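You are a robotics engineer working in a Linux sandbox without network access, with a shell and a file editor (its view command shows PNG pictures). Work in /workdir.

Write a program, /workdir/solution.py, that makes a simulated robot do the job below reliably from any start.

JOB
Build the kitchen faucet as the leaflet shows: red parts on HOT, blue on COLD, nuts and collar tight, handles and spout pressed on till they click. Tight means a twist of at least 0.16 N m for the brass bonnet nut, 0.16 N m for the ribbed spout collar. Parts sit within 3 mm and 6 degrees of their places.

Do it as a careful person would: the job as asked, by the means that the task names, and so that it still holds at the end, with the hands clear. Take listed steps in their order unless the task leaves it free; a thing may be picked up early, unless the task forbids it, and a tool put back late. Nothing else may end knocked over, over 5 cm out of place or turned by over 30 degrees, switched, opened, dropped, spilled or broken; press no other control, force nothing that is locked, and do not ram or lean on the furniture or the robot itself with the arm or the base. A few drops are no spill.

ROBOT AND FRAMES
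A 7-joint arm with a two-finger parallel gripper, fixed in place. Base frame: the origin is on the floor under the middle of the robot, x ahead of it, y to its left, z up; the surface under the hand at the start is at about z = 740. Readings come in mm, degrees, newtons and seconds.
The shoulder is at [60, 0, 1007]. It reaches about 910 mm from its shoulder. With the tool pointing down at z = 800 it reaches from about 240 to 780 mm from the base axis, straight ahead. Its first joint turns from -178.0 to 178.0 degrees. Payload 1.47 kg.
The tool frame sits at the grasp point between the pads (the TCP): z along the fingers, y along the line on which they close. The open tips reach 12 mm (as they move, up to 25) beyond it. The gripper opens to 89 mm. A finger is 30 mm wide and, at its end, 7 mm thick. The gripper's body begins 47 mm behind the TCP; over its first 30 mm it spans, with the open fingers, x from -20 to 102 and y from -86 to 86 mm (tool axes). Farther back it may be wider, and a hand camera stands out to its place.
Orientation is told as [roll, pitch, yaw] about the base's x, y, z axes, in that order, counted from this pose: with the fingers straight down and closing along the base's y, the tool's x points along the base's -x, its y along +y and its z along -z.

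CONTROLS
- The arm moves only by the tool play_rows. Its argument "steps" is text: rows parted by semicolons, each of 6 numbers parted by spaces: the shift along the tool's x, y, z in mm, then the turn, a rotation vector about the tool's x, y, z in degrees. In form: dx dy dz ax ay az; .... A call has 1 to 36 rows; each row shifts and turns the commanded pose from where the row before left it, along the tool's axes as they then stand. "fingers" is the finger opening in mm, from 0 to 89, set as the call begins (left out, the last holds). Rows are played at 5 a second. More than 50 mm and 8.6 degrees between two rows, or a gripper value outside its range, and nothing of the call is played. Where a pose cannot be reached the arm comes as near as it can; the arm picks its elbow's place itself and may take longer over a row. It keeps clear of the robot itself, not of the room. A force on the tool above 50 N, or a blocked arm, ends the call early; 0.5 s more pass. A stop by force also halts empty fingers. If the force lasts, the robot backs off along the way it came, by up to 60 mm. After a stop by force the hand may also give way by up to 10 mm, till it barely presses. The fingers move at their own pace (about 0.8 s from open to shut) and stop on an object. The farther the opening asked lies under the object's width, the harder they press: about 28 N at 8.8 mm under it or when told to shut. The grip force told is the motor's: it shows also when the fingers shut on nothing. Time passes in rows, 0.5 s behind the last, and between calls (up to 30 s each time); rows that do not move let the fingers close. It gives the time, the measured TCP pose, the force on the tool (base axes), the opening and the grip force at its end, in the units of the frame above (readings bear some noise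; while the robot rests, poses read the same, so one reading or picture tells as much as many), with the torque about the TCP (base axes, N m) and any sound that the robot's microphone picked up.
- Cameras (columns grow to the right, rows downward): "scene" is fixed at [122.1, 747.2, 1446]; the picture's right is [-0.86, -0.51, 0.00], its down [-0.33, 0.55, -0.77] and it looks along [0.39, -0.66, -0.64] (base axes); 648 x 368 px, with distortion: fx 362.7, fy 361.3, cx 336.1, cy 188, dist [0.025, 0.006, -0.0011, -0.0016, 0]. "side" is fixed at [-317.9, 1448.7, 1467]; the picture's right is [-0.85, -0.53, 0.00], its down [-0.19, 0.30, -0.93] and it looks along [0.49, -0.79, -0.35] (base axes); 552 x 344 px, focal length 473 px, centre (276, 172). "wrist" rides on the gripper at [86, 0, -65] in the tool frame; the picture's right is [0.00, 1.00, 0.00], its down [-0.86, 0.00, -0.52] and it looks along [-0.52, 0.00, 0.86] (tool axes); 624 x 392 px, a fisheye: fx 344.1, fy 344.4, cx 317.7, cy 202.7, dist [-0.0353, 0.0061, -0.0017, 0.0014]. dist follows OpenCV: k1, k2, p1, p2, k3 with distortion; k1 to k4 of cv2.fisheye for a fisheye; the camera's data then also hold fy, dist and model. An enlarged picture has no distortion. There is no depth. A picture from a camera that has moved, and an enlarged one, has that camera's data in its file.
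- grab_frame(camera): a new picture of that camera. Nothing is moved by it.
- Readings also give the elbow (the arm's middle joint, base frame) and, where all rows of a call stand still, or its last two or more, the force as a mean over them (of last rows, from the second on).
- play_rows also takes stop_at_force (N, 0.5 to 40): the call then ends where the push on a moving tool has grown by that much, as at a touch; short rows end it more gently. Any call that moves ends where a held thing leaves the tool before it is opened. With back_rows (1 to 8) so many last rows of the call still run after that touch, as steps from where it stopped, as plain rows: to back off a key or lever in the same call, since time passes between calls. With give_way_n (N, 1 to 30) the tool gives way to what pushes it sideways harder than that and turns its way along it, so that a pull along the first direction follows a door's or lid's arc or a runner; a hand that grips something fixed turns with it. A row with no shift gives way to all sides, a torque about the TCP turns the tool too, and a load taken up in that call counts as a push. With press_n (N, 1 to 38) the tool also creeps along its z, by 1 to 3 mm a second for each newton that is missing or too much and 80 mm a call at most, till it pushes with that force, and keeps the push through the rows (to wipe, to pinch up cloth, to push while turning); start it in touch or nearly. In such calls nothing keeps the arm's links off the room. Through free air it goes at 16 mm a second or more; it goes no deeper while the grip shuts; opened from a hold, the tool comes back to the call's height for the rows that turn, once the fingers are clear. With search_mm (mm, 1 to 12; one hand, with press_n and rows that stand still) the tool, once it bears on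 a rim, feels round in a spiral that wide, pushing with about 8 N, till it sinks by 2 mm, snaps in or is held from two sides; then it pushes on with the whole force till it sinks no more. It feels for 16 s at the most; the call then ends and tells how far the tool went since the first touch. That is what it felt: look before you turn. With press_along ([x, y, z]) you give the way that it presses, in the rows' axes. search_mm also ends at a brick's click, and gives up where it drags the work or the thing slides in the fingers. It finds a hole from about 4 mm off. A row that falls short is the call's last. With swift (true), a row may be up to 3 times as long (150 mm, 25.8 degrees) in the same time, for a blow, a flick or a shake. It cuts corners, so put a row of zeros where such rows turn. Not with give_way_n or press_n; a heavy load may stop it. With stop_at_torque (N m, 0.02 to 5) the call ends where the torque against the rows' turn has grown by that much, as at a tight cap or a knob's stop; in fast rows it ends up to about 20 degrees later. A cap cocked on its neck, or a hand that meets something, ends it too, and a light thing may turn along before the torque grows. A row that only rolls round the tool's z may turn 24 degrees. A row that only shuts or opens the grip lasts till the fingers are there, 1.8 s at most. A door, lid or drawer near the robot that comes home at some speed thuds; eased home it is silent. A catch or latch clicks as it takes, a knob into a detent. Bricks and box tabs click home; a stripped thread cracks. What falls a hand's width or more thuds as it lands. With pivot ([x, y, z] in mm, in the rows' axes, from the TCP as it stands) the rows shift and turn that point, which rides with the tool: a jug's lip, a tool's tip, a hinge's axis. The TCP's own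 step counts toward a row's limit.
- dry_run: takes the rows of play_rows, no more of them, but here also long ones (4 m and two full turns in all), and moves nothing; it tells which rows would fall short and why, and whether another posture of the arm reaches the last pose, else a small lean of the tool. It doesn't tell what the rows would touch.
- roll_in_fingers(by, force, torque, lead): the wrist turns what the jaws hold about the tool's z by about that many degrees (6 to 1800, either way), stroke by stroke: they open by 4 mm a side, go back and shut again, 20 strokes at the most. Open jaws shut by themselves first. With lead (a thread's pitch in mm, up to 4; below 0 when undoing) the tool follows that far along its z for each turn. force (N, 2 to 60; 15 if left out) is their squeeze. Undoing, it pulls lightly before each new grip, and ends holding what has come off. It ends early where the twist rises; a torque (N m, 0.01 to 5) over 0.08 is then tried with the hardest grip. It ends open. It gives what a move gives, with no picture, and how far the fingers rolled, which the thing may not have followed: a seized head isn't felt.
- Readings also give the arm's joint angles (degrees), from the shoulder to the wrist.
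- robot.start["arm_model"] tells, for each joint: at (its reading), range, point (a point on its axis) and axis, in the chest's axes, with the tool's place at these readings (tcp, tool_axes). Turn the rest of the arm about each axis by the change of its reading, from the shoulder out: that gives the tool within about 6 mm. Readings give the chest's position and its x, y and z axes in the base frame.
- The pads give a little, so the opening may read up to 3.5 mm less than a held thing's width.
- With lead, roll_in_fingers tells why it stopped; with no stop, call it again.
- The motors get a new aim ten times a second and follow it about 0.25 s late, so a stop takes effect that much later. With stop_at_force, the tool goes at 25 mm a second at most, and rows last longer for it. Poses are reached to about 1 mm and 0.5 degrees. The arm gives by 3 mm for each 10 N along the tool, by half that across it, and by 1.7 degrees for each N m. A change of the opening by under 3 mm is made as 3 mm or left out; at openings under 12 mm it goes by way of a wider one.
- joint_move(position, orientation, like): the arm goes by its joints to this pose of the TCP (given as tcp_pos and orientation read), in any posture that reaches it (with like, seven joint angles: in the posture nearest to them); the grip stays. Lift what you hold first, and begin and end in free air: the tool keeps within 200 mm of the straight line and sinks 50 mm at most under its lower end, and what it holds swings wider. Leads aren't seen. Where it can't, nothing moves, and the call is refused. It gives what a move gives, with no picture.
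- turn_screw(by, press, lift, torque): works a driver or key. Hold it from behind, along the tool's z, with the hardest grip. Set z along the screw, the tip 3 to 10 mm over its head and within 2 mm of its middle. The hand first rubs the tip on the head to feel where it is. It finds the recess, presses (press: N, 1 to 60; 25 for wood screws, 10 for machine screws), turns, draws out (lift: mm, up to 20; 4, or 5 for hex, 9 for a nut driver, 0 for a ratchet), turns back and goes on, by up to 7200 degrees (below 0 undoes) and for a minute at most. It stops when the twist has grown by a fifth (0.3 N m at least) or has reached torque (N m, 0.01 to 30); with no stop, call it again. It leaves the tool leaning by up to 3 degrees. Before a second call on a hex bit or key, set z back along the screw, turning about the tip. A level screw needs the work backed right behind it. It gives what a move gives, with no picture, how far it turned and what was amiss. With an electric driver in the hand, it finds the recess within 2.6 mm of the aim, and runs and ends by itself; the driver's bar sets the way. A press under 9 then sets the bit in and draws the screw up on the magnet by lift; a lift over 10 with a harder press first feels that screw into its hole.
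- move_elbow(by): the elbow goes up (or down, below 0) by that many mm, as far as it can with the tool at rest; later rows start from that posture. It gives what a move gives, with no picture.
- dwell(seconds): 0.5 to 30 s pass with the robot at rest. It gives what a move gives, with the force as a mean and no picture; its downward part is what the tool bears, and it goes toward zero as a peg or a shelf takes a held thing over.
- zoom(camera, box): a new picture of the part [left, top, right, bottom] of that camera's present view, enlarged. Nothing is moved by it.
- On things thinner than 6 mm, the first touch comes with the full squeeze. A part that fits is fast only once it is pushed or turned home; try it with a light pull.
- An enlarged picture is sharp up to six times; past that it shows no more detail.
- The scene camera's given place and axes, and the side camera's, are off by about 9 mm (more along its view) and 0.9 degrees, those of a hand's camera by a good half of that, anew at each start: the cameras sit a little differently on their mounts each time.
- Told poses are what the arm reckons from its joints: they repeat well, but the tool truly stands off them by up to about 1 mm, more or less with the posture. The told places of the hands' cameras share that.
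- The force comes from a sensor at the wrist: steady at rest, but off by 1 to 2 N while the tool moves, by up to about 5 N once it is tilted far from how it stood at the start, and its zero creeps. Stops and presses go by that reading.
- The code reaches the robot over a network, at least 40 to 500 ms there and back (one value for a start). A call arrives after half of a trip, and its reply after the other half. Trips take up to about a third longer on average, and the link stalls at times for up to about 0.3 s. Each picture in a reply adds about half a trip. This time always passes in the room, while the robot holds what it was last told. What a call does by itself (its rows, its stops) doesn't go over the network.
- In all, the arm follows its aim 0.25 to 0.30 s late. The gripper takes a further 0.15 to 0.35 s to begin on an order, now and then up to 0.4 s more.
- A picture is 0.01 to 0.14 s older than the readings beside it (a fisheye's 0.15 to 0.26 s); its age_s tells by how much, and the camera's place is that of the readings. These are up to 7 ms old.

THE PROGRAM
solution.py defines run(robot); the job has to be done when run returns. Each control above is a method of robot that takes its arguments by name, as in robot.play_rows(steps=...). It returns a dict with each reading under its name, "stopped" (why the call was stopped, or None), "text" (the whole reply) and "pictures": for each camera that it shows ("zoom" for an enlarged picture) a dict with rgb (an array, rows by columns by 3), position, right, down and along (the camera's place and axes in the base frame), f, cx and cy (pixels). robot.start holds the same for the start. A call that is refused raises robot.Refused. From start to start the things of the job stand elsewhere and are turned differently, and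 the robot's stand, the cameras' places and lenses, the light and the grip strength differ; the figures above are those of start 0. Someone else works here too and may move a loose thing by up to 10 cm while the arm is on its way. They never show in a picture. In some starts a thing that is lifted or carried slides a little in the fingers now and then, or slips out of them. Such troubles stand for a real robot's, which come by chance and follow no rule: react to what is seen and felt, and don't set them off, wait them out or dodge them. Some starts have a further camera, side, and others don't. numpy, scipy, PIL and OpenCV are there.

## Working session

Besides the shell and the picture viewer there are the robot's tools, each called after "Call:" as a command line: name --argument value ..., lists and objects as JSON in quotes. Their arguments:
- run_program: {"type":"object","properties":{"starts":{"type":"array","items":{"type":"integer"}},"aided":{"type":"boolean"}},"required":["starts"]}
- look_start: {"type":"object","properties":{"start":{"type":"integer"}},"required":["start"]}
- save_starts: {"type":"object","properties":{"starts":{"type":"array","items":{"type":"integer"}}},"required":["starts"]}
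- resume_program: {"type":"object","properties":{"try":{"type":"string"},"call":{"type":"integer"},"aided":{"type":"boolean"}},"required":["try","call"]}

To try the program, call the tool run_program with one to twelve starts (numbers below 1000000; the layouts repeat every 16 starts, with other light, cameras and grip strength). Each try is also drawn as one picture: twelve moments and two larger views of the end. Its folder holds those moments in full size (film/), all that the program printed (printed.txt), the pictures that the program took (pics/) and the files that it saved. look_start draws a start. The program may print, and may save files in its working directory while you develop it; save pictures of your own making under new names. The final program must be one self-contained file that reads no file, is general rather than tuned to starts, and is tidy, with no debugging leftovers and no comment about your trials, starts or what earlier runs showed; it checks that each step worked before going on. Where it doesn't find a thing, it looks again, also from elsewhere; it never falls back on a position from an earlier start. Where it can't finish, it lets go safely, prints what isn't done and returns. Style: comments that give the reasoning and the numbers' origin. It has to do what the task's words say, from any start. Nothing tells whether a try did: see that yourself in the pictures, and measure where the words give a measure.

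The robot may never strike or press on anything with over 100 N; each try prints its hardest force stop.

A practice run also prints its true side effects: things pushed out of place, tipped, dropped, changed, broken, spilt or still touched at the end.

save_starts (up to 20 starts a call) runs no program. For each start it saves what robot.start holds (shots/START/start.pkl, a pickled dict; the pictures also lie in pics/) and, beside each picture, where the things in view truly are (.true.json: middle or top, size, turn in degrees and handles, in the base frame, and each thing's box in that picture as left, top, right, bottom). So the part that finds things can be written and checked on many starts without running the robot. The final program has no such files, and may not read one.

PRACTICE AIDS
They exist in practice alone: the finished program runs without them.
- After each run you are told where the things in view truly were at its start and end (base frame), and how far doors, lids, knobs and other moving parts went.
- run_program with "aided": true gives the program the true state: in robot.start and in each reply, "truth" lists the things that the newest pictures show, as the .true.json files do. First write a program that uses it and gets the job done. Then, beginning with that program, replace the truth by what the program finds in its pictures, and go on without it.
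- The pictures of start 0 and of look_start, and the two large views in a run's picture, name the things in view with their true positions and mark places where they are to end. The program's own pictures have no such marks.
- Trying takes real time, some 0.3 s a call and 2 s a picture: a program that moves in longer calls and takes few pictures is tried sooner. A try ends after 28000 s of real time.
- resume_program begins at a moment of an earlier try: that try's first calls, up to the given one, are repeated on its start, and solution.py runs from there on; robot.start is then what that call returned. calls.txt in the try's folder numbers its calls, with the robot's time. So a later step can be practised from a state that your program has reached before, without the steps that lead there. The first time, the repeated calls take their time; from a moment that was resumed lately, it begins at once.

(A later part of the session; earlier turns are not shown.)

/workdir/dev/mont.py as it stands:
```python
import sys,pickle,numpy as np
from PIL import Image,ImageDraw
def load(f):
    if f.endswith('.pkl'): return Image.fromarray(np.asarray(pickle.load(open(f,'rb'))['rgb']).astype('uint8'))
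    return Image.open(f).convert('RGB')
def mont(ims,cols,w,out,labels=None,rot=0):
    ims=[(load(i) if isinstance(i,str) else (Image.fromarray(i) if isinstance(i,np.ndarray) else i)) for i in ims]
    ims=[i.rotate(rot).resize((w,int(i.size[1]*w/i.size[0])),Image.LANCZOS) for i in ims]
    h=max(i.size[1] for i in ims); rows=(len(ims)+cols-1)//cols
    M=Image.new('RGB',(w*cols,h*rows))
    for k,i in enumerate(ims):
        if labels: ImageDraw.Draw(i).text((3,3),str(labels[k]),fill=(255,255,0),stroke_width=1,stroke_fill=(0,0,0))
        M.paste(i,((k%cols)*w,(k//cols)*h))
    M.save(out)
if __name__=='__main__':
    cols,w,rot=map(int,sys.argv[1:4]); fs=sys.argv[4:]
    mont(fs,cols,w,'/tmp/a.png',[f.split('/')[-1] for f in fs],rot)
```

```bash
cd /workdir; cat dev/src/40_vision.py dev/src/45_finding.py
```

```text
# ---------------------------------------------------------------- pictures

class View:
    """A wrist picture with its camera, and the tool's pose and opening at that time."""

    def __init__(self, picture, tool, gap, mount):
        self.rgb = np.ascontiguousarray(picture['rgb'], np.uint8)
        self.size = np.array(self.rgb.shape[1::-1])
        left, _, right = np.linalg.svd(np.c_[picture['right'], picture['down'], picture['along']])
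        self.told = pose(picture['position'], left @ right)
        self.focal = np.array([picture['f'], picture.get('fy', picture['f'])])
        self.centre = np.array([picture['cx'], picture['cy']])
        self.fisheye = picture['dist'] if picture.get('model') == 'fisheye' else None
        self.tool, self.fingers = tool, placed(tool, finger_blocks(gap))
        self.smooth = cv2.GaussianBlur(self.rgb.astype(np.float32), (0, 0), 0.8)
        self.fields = {}
        self.set_mount(mount)

    def set_mount(self, mount):
        """mount: how the camera truly stands off its told pose (shift, rotation vector)."""
        self.camera = self.told @ nudge(mount)
        self.eye = self.camera[:3, 3]

    def project(self, points):
        local = (points - self.eye) @ self.camera[:3, :3]
        if self.fisheye is None:
            return local[..., :2] / np.maximum(local[..., 2:], 1) * self.focal + self.centre
        off = np.hypot(local[..., 0], local[..., 1]) + 1e-9
        angle = np.arctan2(off, local[..., 2])
        bent = angle * np.polyval(np.r_[self.fisheye[::-1], 1], angle ** 2)
        return local[..., :2] * (bent / off)[..., None] * self.focal + self.centre

    def inside(self, pixels):
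        return ((pixels > 3) & (pixels < self.size - 4)).all(-1)

    def scale_at(self, point):
        """Pixels per mm."""
        return self.focal[0] / length(point - self.eye)

    def sample(self, image, pixels):
        pixels = pixels.astype(np.float32)
        return cv2.remap(image, pixels[..., 0], pixels[..., 1], cv2.INTER_LINEAR, borderMode=cv2.BORDER_REPLICATE)

    def sees(self, points, blocks=()):
        seen = self.inside(self.project(points))
        if seen.any():
            seen[seen] = ~Solids(self.fingers + list(blocks)).hide(points[seen], self.eye)
        return seen

    def edges(self, shape, frame, blocks=()):
        """The shape's edges that this picture shows, in the shape's own frame."""
        points, tangents = shape.edges(carry(inverse(frame), self.eye))
        seen = self.sees(carry(frame, points), blocks)
        return points[seen], tangents[seen]

    def normals(self, points, tangents):
        pixels = self.project(points)
        along = unit(self.project(points + 0.5 * tangents) - pixels)
        return pixels, np.stack([-along[..., 1], along[..., 0]], -1)

    def field(self, shrink):
        if shrink not in self.fields:
            self.fields[shrink] = edge_field(cv2.resize(self.rgb, None, fx=1 / shrink, fy=1 / shrink,
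                                                        interpolation=cv2.INTER_AREA))
        return self.fields[shrink]

    def nearest_edges(self, points, tangents, reach):
        """For each model point the best edge within `reach` pixels: place, normal and weight."""
        pixels, normals = self.normals(points, tangents)
        steps = spread(reach + 1, 0.5)
        profile = self.sample(self.smooth, pixels[:, None] + steps[:, None] * normals[:, None])
        slope = length(profile[:, 2:] - profile[:, :-2])
        before, here, after, steps = slope[:, :-2], slope[:, 1:-1], slope[:, 2:], steps[2:-2]
        merit = ((here >= before) & (here > after)) * np.sqrt(here) * np.exp(-(steps / reach) ** 2)
        best = np.arange(len(points)), merit.argmax(1)
        before, here, after = before[best], here[best], after[best]
        offset = steps[best[1]] + np.clip(0.25 * (before - after) / np.minimum(before - 2 * here + after, -1e-6), -0.3, 0.3)
        return pixels + offset[:, None] * normals, normals, (merit[best] > 0) * here / (here + 10)


def edge_field(image):
    """Edge direction at each pixel as (cos 2a, sin 2a), fading to 0 where there is no edge.

    Chrome is lighter or darker than the bench as the light falls, so the sign of an
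    edge is ignored. A step of about 3 grey levels a pixel counts half.
    """
    image = cv2.GaussianBlur(image.astype(np.float32), (0, 0), 0.7)
    dx, dy = cv2.Sobel(image, -1, 1, 0, scale=1 / 8), cv2.Sobel(image, -1, 0, 1, scale=1 / 8)
    xx, yy, xy = (dx * dx).sum(2), (dy * dy).sum(2), (dx * dy).sum(2)
    # Dividing by the energy round about keeps the flanks of a strong edge from counting as edge.
    total = np.maximum(xx + yy, cv2.GaussianBlur(xx + yy, (0, 0), 1.5)) + 3 * 3.0 ** 2
    return np.dstack([(xx - yy) / total, 2 * xy / total])


def doubled(normals):
    return np.stack([normals[..., 0] ** 2 - normals[..., 1] ** 2, 2 * normals[..., 0] * normals[..., 1]], -1)


def agreement(shape, views, frame, shifts, blocks=(), grain=1.0):
    """How well the pictures show the shape at `frame` moved by each shift: 1 at best, 0 by chance.

    grain (mm) is the error that may be left. A shape that is mostly hidden scores low.
    """
    total, count = np.zeros(len(shifts)), 0
    for view in views:
        points, tangents = view.edges(shape, frame, blocks)
        if not len(points):
            continue
        points = carry(frame, points)
        wanted = doubled(view.normals(points, tangents @ frame[:3, :3].T)[1])
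        shrink = max(1, round(grain * view.scale_at(points.mean(0)) / 1.2))
        pixels = view.project(points + shifts[:, None])
        found = view.sample(view.field(shrink), (pixels + 0.5) / shrink - 0.5)
        total += ((found * wanted).sum(2) * view.inside(pixels)).sum(1)
        count += len(points)
    return total / max(count, 0.5 * len(shape.points))


def search(shape, views, frames, shifts, blocks=(), grain=1.0):
    """The best of all frames and shifts, with its score."""
    scores = np.array([agreement(shape, views, frame, shifts, blocks, grain) for frame in frames])
    which, shift = np.unravel_index(scores.argmax(), scores.shape)
    return shifted(frames[which], shifts[shift]), scores.max()


def lattice(xs=(0,), ys=(0,), zs=(0,)):
    return np.array(list(itertools.product(xs, ys, zs)), float)


def turned(frame, angles):
    return [frame @ upright(0, 0, 0, angle) for angle in angles]


def fit(shape, views, frame, leeway, blocks=(), reaches=(2.0, 1.0, 0.6), pivot=None, mount=None):
    """Moves the shape onto the nearest edges. Returns its pose and the camera's mount.

    leeway: how far it may well move along and about the axes of `pivot` (its own frame if
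    left out); 0 holds it. reaches: how far an edge is looked for in each round, in mm.
    If a mount is given, it is fitted too.
    """
    pivot = frame if pivot is None else pivot
    start = inverse(pivot) @ frame
    first = np.r_[np.zeros(6), np.zeros(6) if mount is None else mount]
    leeway = np.r_[leeway, np.zeros(6) if mount is None else MOUNT_LEEWAY]
    free = leeway > 0

    def unpack(values):
        state = first.copy()
        state[free] = values
        if mount is not None:
            for view in views:
                view.set_mount(state[6:])
        return pivot @ nudge(state[:6]) @ start, state[6:]

    def misses(values, matches):
        now = unpack(values)[0]
        return np.concatenate([values / leeway[free]] + [
            2 * weight * ((view.project(carry(now, points)) - pixels) * normals).sum(1)
            for view, points, pixels, normals, weight in matches])

    values = first[free]
    for reach in reaches:
        now, matches = unpack(values)[0], []
        for view in views:
            points, tangents = view.edges(shape, now, blocks)
            if len(points):
                pixels = max(1.5, reach * view.scale_at(carry(now, points.mean(0))))
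                matches.append((view, points) + view.nearest_edges(carry(now, points), tangents @ now[:3, :3].T, pixels))
        values = least_squares(misses, values, args=(matches,), loss='cauchy', f_scale=1.5, max_nfev=25).x
    return unpack(values)


MOUNT_LEEWAY = (5, 5, 8, 0.6, 0.6, 0.6)     # what the task tells of the hand camera's error


def tints(rgb):
    """How red and how blue each pixel is: about 1 on the painted parts, 0 or less on wood, brass and grey."""
    red, green, blue = np.moveaxis(np.log(rgb.astype(np.float32) + 6), -1, 0)
    return {'red': np.minimum(red - 2 * green + blue, 1.5 * (red - green)),
            'blue': np.minimum(blue - red, 2.5 * (blue - green))}


class Plan:
    """A level grid over the bench, onto which pictures are redrawn as if from straight above."""

    def __init__(self, frame, xs, ys):
        self.step = xs[1] - xs[0]
        self.frame = frame
        self.points = carry(frame, np.stack(np.meshgrid(xs, ys, [0.0]), -1)[:, :, 0]).astype(np.float32)

    def draw(self, view, height):
        return view.sample(view.rgb, view.project(self.points + height * UP))

    def seen(self, view, height, blocks=()):
        coarse = self.points[::6, ::6] + height * UP
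        seen = view.sees(coarse.reshape(-1, 3), blocks).reshape(coarse.shape[:2]).astype(np.float32)
        return cv2.resize(seen, self.points.shape[1::-1])


def peaks(score, spacing, floor, most):
    """Rows and columns of the highest local maxima, `spacing` cells apart or more."""
    size = 2 * int(spacing) + 1
    rows, columns = np.nonzero((score == cv2.dilate(score, np.ones((size, size), np.uint8))) & (score > floor))
    order = np.argsort(-score[rows, columns])[:most]
    return list(zip(rows[order], columns[order]))


def spot_deck(view):
    """The deck's rough pose from its red and blue labels, and the side (+1, -1 in y) that is HOT."""
    below = upright(view.eye[0], view.eye[1], NOMINAL_BENCH + DECK_HEIGHT)
    plan = Plan(below, spread(520, 2), spread(520, 2))
    tint, seen = tints(plan.draw(view, 0)), plan.seen(view, 0)
    spots = {}
    for colour, image in tint.items():
        image = np.clip(image, 0, 0.6) * seen
        patch = cv2.GaussianBlur(image, (0, 0), 4) - cv2.GaussianBlur(image, (0, 0), 14)
        spots[colour] = [plan.points[spot].astype(float) for spot in peaks(patch, 10, 0.08, 12)]
    found = [(0.0, None, 0)]
    for red, blue in itertools.product(spots['red'], spots['blue']):
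        if abs(length(red - blue) - 2 * VALVE_SPACING) < 20:
            for side in (1, -1):
                frame = upright(*(red + blue) / 2, bearing(side * (red - blue)) - 90) @ pose((-LABEL_X, 0, 0))
                frame, score = search(SHAPES['deck'], [view], turned(frame, spread(3, 1.5)),
                                      lattice(spread(8, 1.5), spread(8, 1.5), spread(16, 4)), grain=2)
                found.append((score, frame, side))
    return max(found, key=lambda item: item[0])



class Chart(Plan):
    """Several pictures laid over each other on one level grid.

    Redrawn for the height of an edge, all pictures show that edge at the same place,
    while things of other heights blur out. So matching there tells the kinds apart.
    """

    def __init__(self, frame, half_x, half_y, views, blocks):
        super().__init__(frame, spread(half_x, 1.5), spread(half_y, 1.5))
        self.views, self.blocks, self.layers = views, blocks, {}

    def layer(self, height):
        """The mean edge field, redness and blueness at that height."""
        if height not in self.layers:
            total, weights = 0.0, 0.15
            for view in self.views:
                steep = unit(view.eye - self.points[::6, ::6])[..., 2] ** 3
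                weight = (self.seen(view, height, self.blocks) * cv2.resize(steep, self.points.shape[1::-1]))[..., None]
                image = self.draw(view, height)
                colours = [np.clip(tint, 0, 0.6) for tint in tints(image).values()]
                total, weights = total + weight * np.dstack([edge_field(image)] + colours), weights + weight
            self.layers[height] = (total / weights).astype(np.float32)
        return self.layers[height]

    def by_edges(self, shape, most, yaws=None):
        """Rough frames where the shape's sharp, level edges show."""
        level = (shape.radii == 0) & (np.abs(shape.tangents[:, 2]) < 0.01) & (shape.points[:, 2] < 100)
        reach = length(shape.points[level, :2]).max()
        skip = 2 if reach > 50 else 1       # long edges are found on a coarser grid, for speed
        step, half = self.step * skip, int(reach / self.step / skip) + 2
        if yaws is None:
            yaws = np.arange(0, shape.period or 1, min(20, math.degrees(1.5 * step / reach)))
        scores = [0.0] * len(yaws)
        for height in np.unique(shape.points[level, 2]):
            chosen = level & (shape.points[:, 2] == height)
            field = cv2.GaussianBlur(self.layer(height)[..., :2], (0, 0), 0.5 * skip)[::skip, ::skip]
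            for index, yaw in enumerate(yaws):
                column, row = np.round((shape.points[chosen] @ turn('z', yaw).T)[:, :2] / step + half).astype(int).T
                kernel = np.zeros((2 * half + 1, 2 * half + 1, 2), np.float32)
                np.add.at(kernel, (row, column), doubled(shape.tangents[chosen] @ turn('z', yaw + 90).T) / level.sum())
                scores[index] += sum(cv2.filter2D(field[..., c], -1, kernel[..., c], borderType=cv2.BORDER_CONSTANT) for c in (0, 1))
        best = np.argmax(scores, 0)
        return [pose(self.points[::skip, ::skip][spot], self.frame[:3, :3] @ turn('z', yaws[best[spot]]))
                for spot in peaks(np.max(scores, 0), 20 / step, 0.06, most)]

    def by_colour(self, colour, height, most):
        """Rough frames under patches of that colour, about 20 mm wide."""
        tint = self.layer(height)[..., 2 if colour == 'red' else 3]
        patch = cv2.GaussianBlur(tint, (0, 0), 3.5) - cv2.GaussianBlur(tint, (0, 0), 10)
        return [pose(self.points[spot], self.frame[:3, :3]) for spot in peaks(patch, 10, 0.03, most)]


def paint_share(thing, frame, views, blocks):
    """How much of the thing's painted part shows its colour; None if none of it is in sight."""
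    points, values = carry(frame, thing.shape.paint), []
    for view in views:
        seen = view.sees(points, list(blocks) + placed(frame, thing.shape.blocks))
        if seen.any():
            values.append(tints(view.sample(view.smooth, view.project(points[seen])[None]))[thing.colour][0])
    return (np.concatenate(values) > 0.2).mean() if values else None


# Least agreement for a match: midway between right and wrong matches on this kit.
# Thin chrome bars show their edges badly, but the painted parts must show their colour too.
LEAST_AGREEMENT = {'plate': 0.42, 'nut': 0.46, 'collar': 0.5, 'bell': 0.44, 'handle': 0.2, 'cartridge': 0.2,
                   'holder': 0.25, 'leaflet': 0.25, 'spout': 0.25}


def merit(thing, frame, views, blocks):
    """Above 1 if the pictures show the thing at that pose."""
    score = agreement(thing.shape, views, frame, lattice(), blocks)[0] / LEAST_AGREEMENT[thing.kind]
    if thing.colour and (paint_share(thing, frame, views, blocks) or 0) < 0.3:
        return 0.0
    return score


def match(thing, frame, views, blocks, reach=4.0):
    """Settles a thing that stands on the bench onto the pictures, from a rough frame."""
    shape = thing.shape
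    yaws = (0,) if not shape.period else spread(shape.period // 20 * 10, 10) if shape.period <= 90 else spread(1, 1)
    grain = max(1.0, reach / 6)
    frame, _ = search(shape, views, turned(frame, yaws), lattice(spread(reach, grain), spread(reach, grain)), blocks, grain)
    leeway = (5, 5, 0, 0, 0, 10 if shape.period else 0)
    return fit(shape, views, frame, leeway, blocks, (1.5 * grain, 1.0, 0.7))[0]
```

```bash
cd /workdir; cat dev/src/50_motion.py dev/src/60_bench.py
```

```text
# ---------------------------------------------------------------- moving

LIGHT_TOUCH = 5.0       # N; safely over the 2 N by which the force is off while the tool moves


class Arm:
    """Plans and plays moves that keep the hand, the arm and what it holds off the known things."""

    def __init__(self, robot, obstacles):
        self.robot, self.obstacles = robot, obstacles
        self.reading = robot.start
        self.kinematics = Kinematics(robot.start)
        self.mount = np.zeros(6)
        self.lens = robot.start['pictures']['wrist']
        self.start = self.pose
        self.load = None        # (thing, its pose in the tool frame)

    @property
    def pose(self):
        return pose(self.reading['tcp_pos'], turn('xyz', self.reading['orientation']) @ TOLD_ZERO)

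    @property
    def gap(self):
        return self.reading['finger_gap']

    def call(self, control, **arguments):
        self.reading = getattr(self.robot, control)(**arguments)
        return self.reading

    # Poses are interpolated round the shoulder, and the heading is counted from the line of
    # reach. So a move neither cuts through the robot nor winds the last joint past its end.

    def polar(self, frame):
        out = frame[:3, 3] - self.kinematics.shoulder
        heading, pitch, roll = Rotation.from_matrix(frame[:3, :3] @ FINGERS_DOWN).as_euler('ZYX', degrees=True)
        return np.array([length(out[:2]), bearing(out), frame[2, 3], wrap(heading - bearing(out)), -pitch, roll])

    def from_polar(self, values):
        reach, azimuth, z, heading, pitch, roll = np.atleast_2d(values).T
        frames = np.tile(np.eye(4), (len(z), 1, 1))
        frames[:, :3, :3] = turn('ZYX', np.c_[azimuth + heading, -pitch, roll]) @ FINGERS_DOWN
        frames[:, :2, 3] = self.kinematics.shoulder[:2] + (reach * [np.cos(np.radians(azimuth)), np.sin(np.radians(azimuth))]).T
        frames[:, 2, 3] = z
        return frames

    def course(self, stops, step, angle):
        """Poses along some stops (polar), at most `step` mm and `angle` degrees apart."""
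        values = []
        for a, b in zip(stops, stops[1:]):
            change = b - a
            way = length([change[0], math.radians(change[1]) * max(a[0], b[0]), change[2]])
            swing = length([change[1] + change[3], change[4], change[5]])
            values += list(np.linspace(a, b, math.ceil(max(way / step, swing / angle, 1e-9)) + 1)[1:])
        return self.from_polar(values)

    def room(self, frames, gap, solids, load=None, joints=None):
        """The least distance to the solids at each pose; of the forearm too if its joints are given."""
        frames, balls = np.asarray(frames), hand_balls(gap)
        if load is not None:
            balls = np.vstack([balls, np.pad(carry(load[1], load[0].shape.skin), ((0, 0), (0, 1)))])
        points = balls[:, :3] @ frames[:, :3, :3].transpose(0, 2, 1) + frames[:, None, :3, 3]
        radii = balls[:, 3]
        if joints is not None:
            wrist, elbow, flange = joints[:, 5], joints[:, 3], frames[:, :3, 3] - 215 * frames[:, :3, 2]
            links = [wrist + share * (elbow - wrist) for share in np.linspace(0, 1, 8)] + [(wrist + flange) / 2]
            points, radii = np.concatenate([points, np.stack(links, 1)], 1), np.r_[radii, np.full(len(links), 62.0)]
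        gaps = [solids.distance(some.reshape(-1, 3)).reshape(len(some), -1)
                for some in np.array_split(points, math.ceil(len(points) / 6))]
        return (np.vstack(gaps) - radii).min(1)

    def clearance(self, frames, gap, solids, load=None):
        """As room(), but -inf where the arm does not reach."""
        _, reached, joints = self.kinematics.solve(frames)
        result = np.full(len(frames), -np.inf)
        if reached.any():
            result[reached] = self.room(np.asarray(frames)[reached], gap, solids, load, joints[reached])
        return result

    def strain(self, frame):
        """A cost for poses that fold the arm up tightly or wind its last joint far round."""
        out = (frame[:3, 3] - self.kinematics.shoulder)[:2]
        wrist = out - WRIST_LENGTH * frame[:2, 2]
        return 0.2 * max(0, 280 - wrist @ unit(out)) + 0.3 * max(0, abs(self.polar(frame)[3]) - 120)

    def routes(self, a, b):
        """Ways from a to b (polar), the simple and low ones first."""
        yield [a, b]
        lowest = min(a[2], b[2])
        for reach, height in sorted(itertools.product((900, 620, 520, 420), range(860, 1130, 40)),
                                    key=lambda item: item[1] - 0.3 * min(item[0], 700)):
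            if height > lowest:
                over_a, over_b = (np.r_[min(p[0], reach), p[1], max(p[2], height), p[3:]] for p in (a, b))
                yield [a, over_a, over_b, b]
                yield [a, np.r_[a[:2], over_a[2:]], over_a, over_b, np.r_[b[:2], over_b[2:]], b]
        dice = np.random.default_rng(0)
        for _ in range(150):
            vias = [p + dice.uniform((-200, -12, 0, -30, -20, 0), (60, 12, 260, 30, 20, 0)) for p in (a, b)]
            yield [a] + vias + [b]

    def route(self, goal, gap):
        """The first way that keeps 25 mm of room, less only near ends that have less themselves."""
        solids, start = self.obstacles(), self.pose
        at_ends = self.room([start, goal], gap, solids, self.load)
        for stops in self.routes(self.polar(start), self.polar(goal)):
            frames = self.course(stops, 15, 6)
            needed = np.minimum.reduce([np.full(len(frames), 25.0)] + [
                room - 2 + 0.1 * length(frames[:, :3, 3] - end[:3, 3]) for room, end in zip(at_ends, (start, goal))])
            if (self.room(frames[::4], gap, solids, self.load) >= needed[::4]).all():
                if (self.clearance(frames, gap, solids, self.load) >= needed - 4).all():
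                    return stops
        raise Unreachable('no free way')

    def play(self, frames, **options):
        """Plays poses as rows. Returns why it was stopped, if it was."""
        for first in range(0, len(frames), 36):
            rows, last = [], self.pose if first == 0 else frames[first - 1]
            for frame in frames[first:first + 36]:
                step = inverse(last) @ frame
                rows.append(np.r_[step[:3, 3], Rotation.from_matrix(step[:3, :3]).as_rotvec(degrees=True)])
                last = frame
            self.call('play_rows', steps='; '.join(' '.join(f'{v:.3f}' for v in row) for row in rows), **options)
            if self.reading['stopped']:
                return self.reading['stopped']
        return None

    def straight(self, goal, step=20.0, **options):
        start = self.pose
        way, angle = apart(start, goal)
        swing = Rotation.from_matrix(start[:3, :3].T @ goal[:3, :3]).as_rotvec()
        shares = np.linspace(0, 1, math.ceil(max(way / step, angle / 5, 1)) + 1)[1:]
        return self.play([pose(start[:3, 3] + share * (goal - start)[:3, 3],
                               start[:3, :3] @ Rotation.from_rotvec(share * swing).as_matrix())
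                          for share in shares], **options)

    def settle(self, goal, point=(0, 0, 0), within=0.3):
        """Nudges the tool till a point that rides with it is at its place, seen from above.

        The joints stick, so a pose is first reached only to about 1 mm, but it is read to 0.1 mm.
        """
        for _ in range(8):
            now = self.pose
            off = carry(goal, point) - carry(now, point)
            turned_off = apart(now, goal)[1] > 0.7
            if length(off * (1, 1, 0.4)) < within and not turned_off:
                return
            if self.straight(goal if turned_off else shifted(now, 0.8 * off), stop_at_force=LIGHT_TOUCH):
                return

    def fingers(self, gap):
        self.call('play_rows', steps='; '.join(['0 0 0 0 0 0'] * 3), fingers=float(gap))

    def travel(self, goal, gap=None):
        """Goes to a pose by a free way, setting the fingers as it starts."""
        options = {} if gap is None else {'fingers': float(gap)}
        stops = self.route(goal, max(self.gap, gap or 0))
        for leg in zip(stops, stops[1:]):
            if np.abs(leg[1] - leg[0]).max() > 0.1 or leg[1] is stops[-1]:
                stopped = self.play(self.course(leg, 35, 8), **options)
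                if stopped:
                    raise Trouble(f'the move was stopped: {stopped}')
                self.raise_elbow()
        way, angle = apart(self.pose, goal)
        if way > 40 or angle > 10:
            raise Trouble('the arm fell short')
        if way > 3 or angle > 1.5:
            self.straight(goal)

    def raise_elbow(self):
        """The arm lets its elbow drift aside and down; the plans count on it being on top."""
        off = self.kinematics.solve([self.pose])[2][0, 3] - self.reading['elbow']
        if length(off) > 60 and off[2] > 4:
            self.call('move_elbow', by=float(off[2] + 8))

    def take_posture(self, goal):
        """By the joints, into the posture that the plans assume. Only for free air."""
        angles = self.kinematics.solve([goal])[0][0]
        told = Rotation.from_matrix(goal[:3, :3] @ TOLD_ZERO).as_euler('xyz', degrees=True)
        self.call('joint_move', position=goal[:3, 3].tolist(), orientation=told.tolist(), like=angles.tolist())

    def look(self, points=None):
        """A wrist picture; enlarged round some points if they are given."""
        self.call('dwell', seconds=0.5)         # a picture is up to 0.26 s old
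        if points is None:
            picture = self.robot.grab_frame(camera='wrist')['pictures']['wrist']
        else:
            whole = self.expected_view()
            pixels = whole.project(np.reshape(points, (-1, 3)))
            middle = np.clip((pixels.min(0) + pixels.max(0)) / 2, 52, whole.size - 52)
            half = max(52, np.ptp(pixels, axis=0).max() / 2 + 4)        # 52: six times, the sharpest
            box = np.r_[np.maximum(middle - half, 0), np.minimum(middle + half, whole.size)]
            picture = self.robot.zoom(camera='wrist', box=[int(v) for v in box])['pictures']['zoom']
        return View(picture, self.pose, self.gap, self.mount)

    def expected_view(self):
        """The camera as it stands now, for working out where things will show."""
        view = View(self.lens, self.pose, self.gap, self.mount)
        view.told = self.pose @ inverse(self.start) @ view.told
        view.set_mount(self.mount)
        return view

    def viewpoint(self, target, distances, cost, blocks=(), gap=89.0):
        """The free and reachable pose of least cost(heading, pitch, way to the eye) that sees the target."""
        azimuth, options = bearing(target - self.kinematics.shoulder), []
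        for heading, pitch, aim, distance in itertools.product(spread(150, 30), range(-15, 61, 15), (0, -15), distances):
            axes = tool_axes(azimuth + heading, pitch)
            back = -axes @ turn('y', -CAMERA_PITCH - aim)[:, 2]
            eye = target + distance * back
            frame = pose(eye - axes @ CAMERA_PLACE, axes)
            price = cost(heading, pitch, back) + 0.2 * abs(aim) + 0.1 * abs(distance - distances[0]) + self.strain(frame)
            options.append((price, eye, frame))
        options.sort(key=lambda option: option[0])
        solids, screens = self.obstacles(), Solids(blocks) if len(blocks) else None
        for first in range(0, len(options), 40):
            batch = options[first:first + 40]
            for (_, eye, frame), room in zip(batch, self.clearance([option[2] for option in batch], gap, solids)):
                if room > 20 and not (screens and screens.hide(target + lattice((-15, 15), (-15, 15)), eye).any()):
                    return frame
        raise Unreachable('no place to look from')


def seen_from(way):
    """Cost of a viewpoint: its angle from the wanted way to the eye, and a little for a turned wrist."""
    return lambda heading, pitch, back: math.degrees(math.acos(min(1, back @ way))) + 0.08 * abs(heading)

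# ---------------------------------------------------------------- knowing the bench

class Bench:
    """What stands where, and the looking that finds it out."""

    def __init__(self, robot):
        self.arm = Arm(robot, self.solids)
        self.things = []
        self.level = NOMINAL_BENCH
        self.deck = self.hot_side = None
        self.mapped = False

    def blocks(self, without=()):
        held = self.arm.load and self.arm.load[0]
        return [b for thing in self.things if thing.frame is not None and thing is not held and thing not in without
                for b in thing.blocks]

    def solids(self, without=()):
        # Until the tall things are mapped, all is taken to be as tall as the leaflet. After
        # that the bench is set 6 mm low, so that tips meant to be near it do not count as a hit.
        top = self.level + (-6 if self.mapped else SHAPES['leaflet'].height)
        return Solids(self.blocks(without) + [block((0, 0, top - 500), (3000, 3000, 500))])

    def find_deck(self):
        """Sweeps round the robot from high up until the deck shows."""
        arm = self.arm
        here = arm.polar(arm.pose)[1]
        arm.straight(pose(arm.from_polar([400, here, 1130, 0, 0, 0])[0, :3, 3], arm.pose[:3, :3]))
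        arm.take_posture(arm.from_polar([400, here, 1130, 0, 22, 0])[0])
        for reach, pitch, first in ((400, 22, 0), (430, 36, 20), (340, 5, 0)):
            for azimuth in first + np.array([0, 40, -40, 80, -80]):
                arm.travel(arm.from_polar([reach, azimuth, 1130, 0, pitch, 0])[0], 89)
                score, frame, side = spot_deck(arm.look())
                if score > 0.35 and self.calibrate(frame):
                    self.hot_side = side
                    return
        raise Trouble('the deck was not found')

    def calibrate(self, frame):
        """Fits the deck's pose and the camera's mount together, from views turned and tilted against each other."""
        arm, shape, views = self.arm, SHAPES['deck'], []
        mount, leeway = np.zeros(6), (20, 20, 20, 0, 0, 5)
        for wanted_heading, wanted_pitch in ((0, 30), (0, 0), (60, 45), (120, 15), (0, 60), (-60, 15), (-120, 0)):
            target = carry(frame, (-20, 0, 15))
            arm.travel(arm.viewpoint(target, (300, 350, 400), lambda heading, pitch, back:
                                     0.5 * abs(heading - wanted_heading) + abs(pitch - wanted_pitch)))
            view = arm.look(carry(frame, lattice((-75, 30), (-140, 140), (0, 35))))
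            views.append(view)
            # Each view is first matched by itself, since the mount's error may shift it by 15 mm.
            own, _ = search(shape, [view], turned(frame, spread(2, 1)),
                            lattice(spread(16, 2), spread(16, 2), spread(12, 4)), grain=2.5)
            own, _ = fit(shape, [view], own, (5, 5, 8, 1, 1, 2), reaches=(2.5, 1.5, 1))
            if agreement(shape, [view], own, lattice())[0] < 0.35:
                views.pop()
                if not views:
                    return False
                continue
            view.matched = view.project(carry(own, shape.points))
            frame, mount = join_views(views, frame, mount)
            arm.mount = mount
        frame, arm.mount = fit(shape, views, frame, leeway, reaches=(1.2, 0.8), mount=mount)
        if len(views) < 4 or agreement(shape, views, frame, lattice())[0] < 0.4:
            arm.mount = np.zeros(6)
            return False
        self.deck = Thing('deck', frame)
        self.things = [self.deck]
        self.level = frame[2, 3] - DECK_HEIGHT
        return True

    def tour(self, stations):
        """Whole pictures of some spots (x, y), each from a given lean and side; all in the deck's frame."""
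        views = []
        for x, y, lean, side in stations:
            target = carry(self.deck.frame, (x, y, -DECK_HEIGHT))
            way = self.deck.frame[:3, :3] @ turn('z', side) @ turn('y', lean) @ UP
            try:
                self.arm.travel(self.arm.viewpoint(target, (390, 440, 500, 560), seen_from(way)), 89)
            except Unreachable:
                continue
            views.append(self.arm.look())
        return views

    def survey(self, parts):
        """Maps the fixtures, then the loose parts."""
        leaflet, holder, spout = Thing('leaflet'), Thing('holder'), next(p for p in parts if p.kind == 'spout')
        self.things += [leaflet, holder] + parts
        views = []
        for stations in TOURS:
            views += self.tour(stations)
            self.identify([thing for thing in (leaflet, holder) if thing.frame is None], views)
            if holder.frame is not None and spout.frame is None:
                self.find_spout(spout, holder, views)
            self.mapped = all(thing.frame is not None for thing in (leaflet, holder, spout))
            self.identify([part for part in parts if part.frame is None and part is not spout], views)
            if all(thing.frame is not None for thing in self.things):
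                return
        raise Trouble('not found: ' + ', '.join(str(thing) for thing in self.things if thing.frame is None))

    def chart(self, views):
        return Chart(shifted(self.deck.frame, -DECK_HEIGHT * UP), 360, 540, views, self.blocks())

    def identify(self, wanted, views):
        """Gives each wanted thing the best match in the pictures that no other thing explains."""
        chart, blocks, matches = self.chart(views), self.blocks(), []
        for thing in {str(thing): thing for thing in wanted}.values():
            for frame in self.candidates(thing, chart):
                if not self.taken(thing, frame):
                    frame = match(thing, frame, views, blocks, 40 if thing.kind == 'leaflet' else 4)
                    matches.append((merit(thing, frame, views, blocks), str(thing), frame))
        for score, name, frame in sorted(matches, key=lambda item: -item[0]):
            thing = next((thing for thing in wanted if str(thing) == name and thing.frame is None), None)
            if thing and score > 1 and not self.taken(thing, frame):
                thing.frame = frame

    def candidates(self, thing, chart):
        if thing.colour:
            return chart.by_colour(thing.colour, round(thing.shape.paint[0, 2]), 5)
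        if thing.kind == 'leaflet':     # it faces the worker, as the deck's labels do
            behind = inverse(self.deck.frame)
            return [frame for frame in chart.by_edges(thing.shape, 30, spread(40, 1.25)) if (behind @ frame)[0, 3] > 0][:8]
        if thing.kind == 'holder':      # it is screwed to the bench, square to the deck
            return chart.by_edges(thing.shape, 4, (0, 90, 180, 270))
        return chart.by_edges(thing.shape, 5)

    def taken(self, thing, frame):
        """Whether the thing would cut into a known one there."""
        return Solids(self.blocks([thing])).distance(carry(frame, thing.shape.skin)).min() < -2

    def find_spout(self, spout, holder, views):
        """It stands in the holder's hole, free to swivel, and leans toward its mouth."""
        blocks = self.blocks([holder])
        frames = [frame @ pose(axes=turn('y', 2.5)) for frame in turned(holder.frame, np.arange(0, 360, 2))]
        frame, _ = search(spout.shape, views, frames, lattice(), blocks, 2.5)
        frame, _ = fit(spout.shape, views, frame, (1, 1, 1, 2, 2, 4), blocks, (3, 2, 1))
        if merit(spout, frame, views, blocks) > 1:
            spout.frame = frame


def join_views(views, frame, mount):
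    """The deck's pose and the mount that best explain where each view shows the deck."""
    points = SHAPES['deck'].points

    def misses(values):
        now = carry(frame @ upright(*values[:4]), points[::8])
        for view in views:
            view.set_mount(values[4:])
        return np.concatenate([values[4:] / MOUNT_LEEWAY] + [(view.project(now) - view.matched[::8]).ravel() for view in views])

    values = least_squares(misses, np.r_[np.zeros(4), mount], loss='soft_l1', f_scale=2).x
    misses(values)
    return frame @ upright(*values[:4]), values[4:]


# Stations for Bench.tour. The first tour looks down all round the deck and under its front
# edge; the others are for what that one missed, from other places and sides.
TOURS = (((-140, 280, 0, 0), (-80, 0, 30, 180), (-140, -280, 0, 0), (130, -330, 0, 0), (130, 0, 0, 0), (130, 300, 0, 0)),
         ((0, 250, 30, 120), (-80, 100, 40, 150), (-80, -100, 40, 210), (0, -220, 30, 240), (100, -100, 20, 270), (100, 100, 20, 90)),
         ((250, 420, 15, 180), (-220, 420, 0, 0), (-230, 0, 0, 0), (-220, -420, 0, 0), (250, -420, 15, 180), (0, 0, 55, 180)))
```

```bash
cd /workdir; cat dev/src/70_grips.py dev/src/80_hand.py; cat dev/util.py
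```

```text
# ---------------------------------------------------------------- choosing a grip

class Grip:
    """One way to take a thing. hold: the tool's pose in the thing's frame."""

    def __init__(self, cost, width, point, heading, pitch, aside=0.0, spare=14.0):
        """point: where the pads' lowest corner is to be; aside: how far off their middle the thing is held."""
        self.pitch, self.width, self.opening = pitch, width, width + spare
        # Fingers straight down slip least; a narrow opening or the pad's edge leave less room for error.
        self.cost = cost + abs(pitch) + 2 * abs(aside) + 2 * max(0, 14 - spare)
        # A tilted pad meets the thing near its low corner, so that as much of it as can be bears.
        sine, axes = math.sin(math.radians(pitch)), tool_axes(heading, pitch)
        across = -10.5 * math.sin(math.radians(2 * pitch))
        contact = np.array(point) + (15 * abs(sine) + across * sine) * UP + aside * turn('z', heading)[:, 0]
        self.hold = pose(contact - axes @ (across, 0, tip_reach(width)), axes)
        self.back = turn('z', heading)[:, 0] * (1 if pitch < 0 else -1)
        self.way = self.reach = None        # the way out to free air, and its length


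PITCHES = (0, 10, -10, 20, -20, 30, -30, 40, -40, 50, 60)
ALL_ROUND = range(0, 360, 15)


@functools.cache
def grips_for(kind):
    def family(cost, width, point, headings, asides=(0,), pitches=PITCHES, spares=(14, 8)):
        return [Grip(cost, width, point, *rest) for rest in itertools.product(headings, pitches, asides, spares)]

    def skewed(headings):
        return [heading + skew for heading in headings for skew in (-12, 12)]

    if kind == 'plate':
        return [grip for x in spread(30, 15) for grip in family(0.5 * abs(x), 56, (x, 0, 1.5), (0, 180), pitches=PITCHES[:5])]
    if kind == 'spout':     # from above at the root of the bend, else from aside by the stem
        return (family(0, 18, (4, 0, SPOUT_STEM), (0, 180), pitches=PITCHES[:7], spares=(24,))
                + family(0, 18, (0, 0, 105), ALL_ROUND, pitches=(45, 60, 75), spares=(24,)))
    if kind == 'cartridge':
        return family(0, 16, (0, 0, 29), ALL_ROUND, spread(10, 5))
    if kind == 'nut':       # gripped a little askew, it turns its flats to the pads
        flats = range(0, 360, 60)
        return (family(0, 34, (0, 0, 1.5), flats, spread(10, 5))
                + family(10, 34, (0, 0, 1.5), skewed(flats), spread(10, 5), spares=(12,)))
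    if kind == 'handle':    # with two knobs on each pad, else by the ends of two knobs
        return (family(0, 43, (0, 0, 16), range(45, 360, 90))
                + family(20, 58, (0, 0, 17), [0, 90, 180, 270] + skewed(range(0, 360, 90)), spread(5, 5)))
    width = {'collar': 38, 'bell': 49}[kind]
    return (family(0, width, (0, 0, 8), ALL_ROUND, spread(10, 5))
            + family(15, width, (0, 0, 16), ALL_ROUND, spread(10, 5), spares=(8,)))


# ---------------------------------------------------------------- taking and setting down

SAFE_HEIGHT = 80.0      # over the bench; the tallest loose part is 62 mm high
SQUEEZE = 12.0          # mm under a thing's width; 8.8 already give the full 28 N


class Hand(Bench):
    """Takes things up and sets them down."""

    def choose_grip(self, thing, seats=()):
        """The cheapest grip that has room where the thing stands and at one of the seats."""
        arm, solids, best = self.arm, self.solids([thing]), (np.inf, None)
        for grip in sorted(grips_for(thing.kind), key=lambda grip: grip.cost):
            if grip.cost >= best[0]:
                break
            tool = thing.frame @ grip.hold
            room = arm.room([tool], grip.opening, solids)[0]
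            if room < 1.5:
                continue
            room = min(room, arm.room([tool], grip.width, solids)[0])
            cost = grip.cost + arm.strain(tool) + 0.03 * abs(arm.polar(tool)[3])
            if cost + 6 * max(0, 6 - room) >= best[0] or not arm.kinematics.solve([tool])[1][0]:
                continue
            room = min(room, self.way_out(thing, grip, solids))
            cost += 6 * max(0, 6 - room)
            if room > 1.5 and cost < best[0]:
                eye = carry(shifted(tool, grip.reach * grip.way), CAMERA_PLACE)
                cost += 20 * solids.hide(carry(thing.frame, thing.shape.points), eye).mean()
                cost += min([self.seat_cost(grip.hold, grip.opening, seat, solids) for seat in seats] or [0])
                if cost < best[0]:
                    best = cost, grip
        if best[1] is None:
            raise Unreachable(f'no grip for the {thing}')
        self.way_out(thing, best[1], solids)
        return best[1]

    def way_out(self, thing, grip, solids):
        """Picks the straight way between the grip and free air. Returns the room along it."""
        arm, tool, best = self.arm, thing.frame @ grip.hold, -np.inf
        if thing.kind == 'spout':       # it can only leave its hole along its stem
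            grip.way, grip.reach = thing.frame[:3, 2], 55.0
            return arm.clearance([tool, shifted(tool, grip.reach * grip.way)], grip.opening, solids).min()
        for lean in np.radians(sorted({0, abs(grip.pitch), 25, 45})):
            way = math.cos(lean) * UP + math.sin(lean) * thing.frame[:3, :3] @ grip.back
            frames = [shifted(tool, share * SAFE_HEIGHT / way[2] * way) for share in np.linspace(0, 1, 9)]
            # The thing may stand in touch with something, but must not be drawn into it.
            gaps = [solids.distance(carry(frame @ inverse(grip.hold), thing.shape.skin)).min() for frame in frames]
            room = min(arm.clearance(frames, grip.opening, solids).min(), min(gaps[1:]) + max(0, 3 - gaps[0]))
            if room > best + 0.5:
                best, grip.way, grip.reach = room, way, SAFE_HEIGHT / way[2]
            if room > 5:
                break
        return best

    def seat_cost(self, hold, opening, seat, solids):
        """What it costs to bring a thing down onto a seat with this hold; inf if it cannot be done."""
        arm, tool = self.arm, seat @ hold
        room = arm.room([tool], opening, solids)[0]
        if room > 1 and arm.strain(tool) < 15:
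            room = min(room, arm.clearance([shifted(tool, z * UP) for z in (0, 30, 75)], opening, solids).min())
            if room > 1:
                return arm.strain(tool) + 0.05 * abs(arm.polar(tool)[3]) + 3 * max(0, 4 - room)
        return np.inf

    def still_there(self, thing):
        """Refits a standing thing in a close picture. It may have been moved since it was seen."""
        view = self.arm.look(carry(thing.frame, thing.shape.skin) + lattice((-8, 8), (-8, 8))[:, None])
        blocks = self.blocks([thing])
        if len(view.edges(thing.shape, thing.frame, blocks)[0]) < 0.45 * len(thing.shape.points):
            return True                 # hidden from here; the grip will tell
        if thing.kind == 'spout':
            frame = fit(thing.shape, [view], thing.frame, (1, 1, 0.5, 1, 1, 3), blocks, (3, 2, 1))[0]
        else:
            frame = match(thing, thing.frame, [view], blocks, 5)
        trace('close', thing, round(merit(thing, frame, [view], blocks), 2), (inverse(thing.frame) @ frame)[:3, 3], apart(thing.frame, frame))
        if merit(thing, frame, [view], blocks) < 0.9:
            return False
        thing.frame = frame
        return True

    def take(self, thing, seats=()):
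        """Lifts a thing into free air with a grip that suits one of the seats."""
        arm = self.arm
        for _ in range(6):
            grip, expected = self.choose_grip(thing, seats), thing.frame
            arm.travel(shifted(thing.frame @ grip.hold, grip.reach * grip.way), grip.opening)
            if not self.still_there(thing):
                self.seek(thing)
            elif np.all(np.array(apart(expected, thing.frame)) < (2, 5)):
                break
        else:
            raise Trouble(f'the {thing} does not keep its place')
        tool = thing.frame @ grip.hold
        free = shifted(tool, grip.reach * grip.way)
        arm.settle(free, within=1.0)
        if arm.straight(tool, stop_at_force=LIGHT_TOUCH) and apart(arm.pose, tool)[0] > 3:
            arm.straight(free)
            raise Trouble(f'the hand met something on its way to the {thing}')
        arm.settle(tool, within=0.8)
        arm.fingers(max(0, grip.width - SQUEEZE))
        if not -4.5 < arm.gap - grip.width < 3:
            arm.fingers(grip.opening)
            arm.straight(free)
            raise Trouble(f'the {thing} was not gripped')
        hold = inverse(arm.pose) @ thing.frame
        # The pads have drawn it to their middle.
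        arm.load = thing, shifted(hold, (0, (inverse(grip.hold) - hold)[1, 3], 0))
        self.opening = grip.opening
        if arm.straight(shifted(arm.pose, grip.reach * grip.way), stop_at_force=15):
            raise Trouble(f'the {thing} did not come up')

    def measure_load(self):
        """Fits the held thing's pose in the fingers, where it may have slid. Returns how far it had."""
        arm = self.arm
        thing, hold = arm.load
        view = arm.look(carry(arm.pose @ hold, thing.shape.skin) + lattice((-4, 4), (-4, 4))[:, None])
        tool, blocks = view.tool, self.blocks()
        pads = tool @ pose((0, 0, tip_reach(arm.gap) - 10))
        frame = fit(thing.shape, [view], tool @ hold, (2, 0.3, 2, 0.5, 2, 1), blocks, (1.5, 0.8, 0.5), pads)[0]
        move = inverse(pads) @ frame @ inverse(tool @ hold) @ pads
        trace('in hand', thing, round(merit(thing, frame, [view], blocks), 2), move[:3, 3], Rotation.from_matrix(move[:3, :3]).as_rotvec(degrees=True))
        return inverse(tool) @ frame, view
import sys,pickle,json,glob,os,numpy as np,cv2,time
sys.path.insert(0,'/workdir/dev')
from prog import *
from mont import mont
np.set_printoptions(precision=2,suppress=True,linewidth=200)
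def loadview(f,mount=None):
    d=pickle.load(open(f,'rb'))
    pic=dict(rgb=cv2.imdecode(d['png'],1),right=d['told'][:3,0],down=d['told'][:3,1],along=d['told'][:3,2],position=d['told'][:3,3],f=d['focal'][0],fy=d['focal'][1],cx=d['centre'][0],cy=d['centre'][1])
    if d['fisheye'] is not None: pic.update(model='fisheye',dist=d['fisheye'])
    v=View(pic,d['tool'],d['gap'],d['mount'] if mount is None else mount); v.gap=d['gap']; v.extra=d
    return v
def overlay(v,items,scale=1,blocks=()):
    im=cv2.resize(v.rgb,None,fx=scale,fy=scale,interpolation=cv2.INTER_CUBIC).copy()
    for shape,frame in items:
        p,t=v.edges(shape,frame,blocks)
        if len(p):
            for q in v.project(carry(frame,p)):
                cv2.circle(im,(int(((q[0]+.5)*scale-.5)*8),int(((q[1]+.5)*scale-.5)*8)),6,(0,255,0),-1,cv2.LINE_AA,3)
    return im
def truth(start):
    out={}
    for f in glob.glob(f'/workdir/shots/{start%16}/pics/*.true.json'):
        d=json.load(open(f))
        for t in (d if isinstance(d,list) else d['things']): out.setdefault(t['name'],t)
    return out
TRUTH={int(k):v for k,v in json.load(open('/workdir/dev/truth.json')).items()}
def survey(s):
    d=f'/workdir/runs/0{10+s//8}_start{s}'
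    st=pickle.load(open(d+'/state.pkl','rb'))
    return Thing('deck',st['deck']),[loadview(d+f'/view{n:03d}.pkl') for n in st['views']],[loadview(d+f'/view{n:03d}.pkl',st['mount']) for n in range(st['views'][0]-8,st['views'][0])]
def true_of(s,kind,colour=None):
    return [t for t in TRUTH[s%16] if kind in t[0] and not (kind=='spout' and 'collar' in t[0]) and (colour is None or colour in t[0])]
def miss(s,kind,frame,colour=None):
    c=carry(frame,SHAPES[kind].middle)
    return min([np.hypot(c[0]-t[1],c[1]-t[2]) for t in true_of(s,kind,colour)] or [999])
def ortho(views,frame,xs,ys,h,blocks=(),tick=20):
    p=Plan(frame,xs,ys); tot=0;w=1e-3
    for v in views:
        ww=p.seen(v,h,blocks)[...,None]*(unit(v.eye-p.points)[...,2:]**4); tot=tot+ww*p.draw(v,h); w=w+ww
    im=np.clip(tot/w,0,255).astype('uint8').copy()
    for a in range(int(np.ceil(xs[0]/tick)*tick),int(xs[-1]),tick):
        c=int(round((a-xs[0])/p.step)); im[::6,c]=(0,255,255); cv2.putText(im,str(a),(c+2,10),0,.35,(255,255,255))
    for a in range(int(np.ceil(ys[0]/tick)*tick),int(ys[-1]),tick):
        c=int(round((a-ys[0])/p.step)); im[c,::6]=(0,255,255); cv2.putText(im,str(a),(2,c-2),0,.35,(255,255,255))
    return im
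def param_fit(make,p0,views,frame,blocks=(),reaches=(3,2,1.2,.8),prior=5.):
    """make(p)->list of curves; fits p."""
    p=np.array(p0,float); p0=p.copy()
    def pts(p,eye):
        P,T,R=(np.concatenate(c) for c in zip(*make(p)))
        a=unit(np.cross(T,P-eye))*R[:,None]; b=R>0
        return np.vstack([P+a,(P-a)[b]]),np.vstack([T,T[b]])
    frames=frame if isinstance(frame,list) else [frame]*len(views)
    bl=blocks if (len(blocks) and isinstance(blocks[0],list)) else [blocks]*len(views)
    for r in reaches:
        M=[]
        for v,f,b in zip(views,frames,bl):
            e=carry(inverse(f),v.eye); P,T=pts(p,e); ok=v.sees(carry(f,P),b)
            if ok.sum()>3: M.append((v,f,e,ok)+v.nearest_edges(carry(f,P[ok]),T[ok]@f[:3,:3].T,max(1.5,r*v.scale_at(carry(f,P.mean(0))))))
        fun=lambda q:np.concatenate([(q-p0)/prior]+[2*w*((v.project(carry(f,pts(q,e)[0][ok]))-px)*n).sum(1) for v,f,e,ok,px,n,w in M])
        p=least_squares(fun,p,loss='cauchy',f_scale=1.5).x
    return p
def ringN(radius,z,x=0.,y=0.,n=32):
    a=(np.arange(n)+.5)*2*np.pi/n; c,s,o=np.cos(a),np.sin(a),np.zeros(n)
    return np.c_[x+radius*c,y+radius*s,o+z],np.c_[-s,c,o],o
def outlineN(c,n=10):
    c=np.array(c,float); return [line(a,b,n) for a,b in zip(c,np.roll(c,-1,0))]
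class FakeRobot:
    def __init__(s,n): s.start=pickle.load(open(f'/workdir/shots/{n}/start.pkl','rb'))
KITL=[('plate',None),('cartridge','red'),('cartridge','blue'),('nut',None),('nut',None),('collar',None),('bell',None),('bell',None),('handle','red'),('handle','blue')]
def bench(s,cls=None):
    b=(cls or Hand)(FakeRobot(s)); m=pickle.load(open(f'/workdir/dev/map{s}.pkl','rb'))
    b.things=[Thing(k,f,c) for k,c,f in m]; b.deck=b.things[0]; b.level=b.deck.frame[2,3]-80; b.mapped=True; b.hot_side=1
    for t in b.things:
        if t.frame is None:
            u=true_of(s,t.kind,t.colour)[0]; t.frame=upright(u[1]+1,u[2]+1,b.level)
    return b
import prog; prog.trace=lambda *a:None
```

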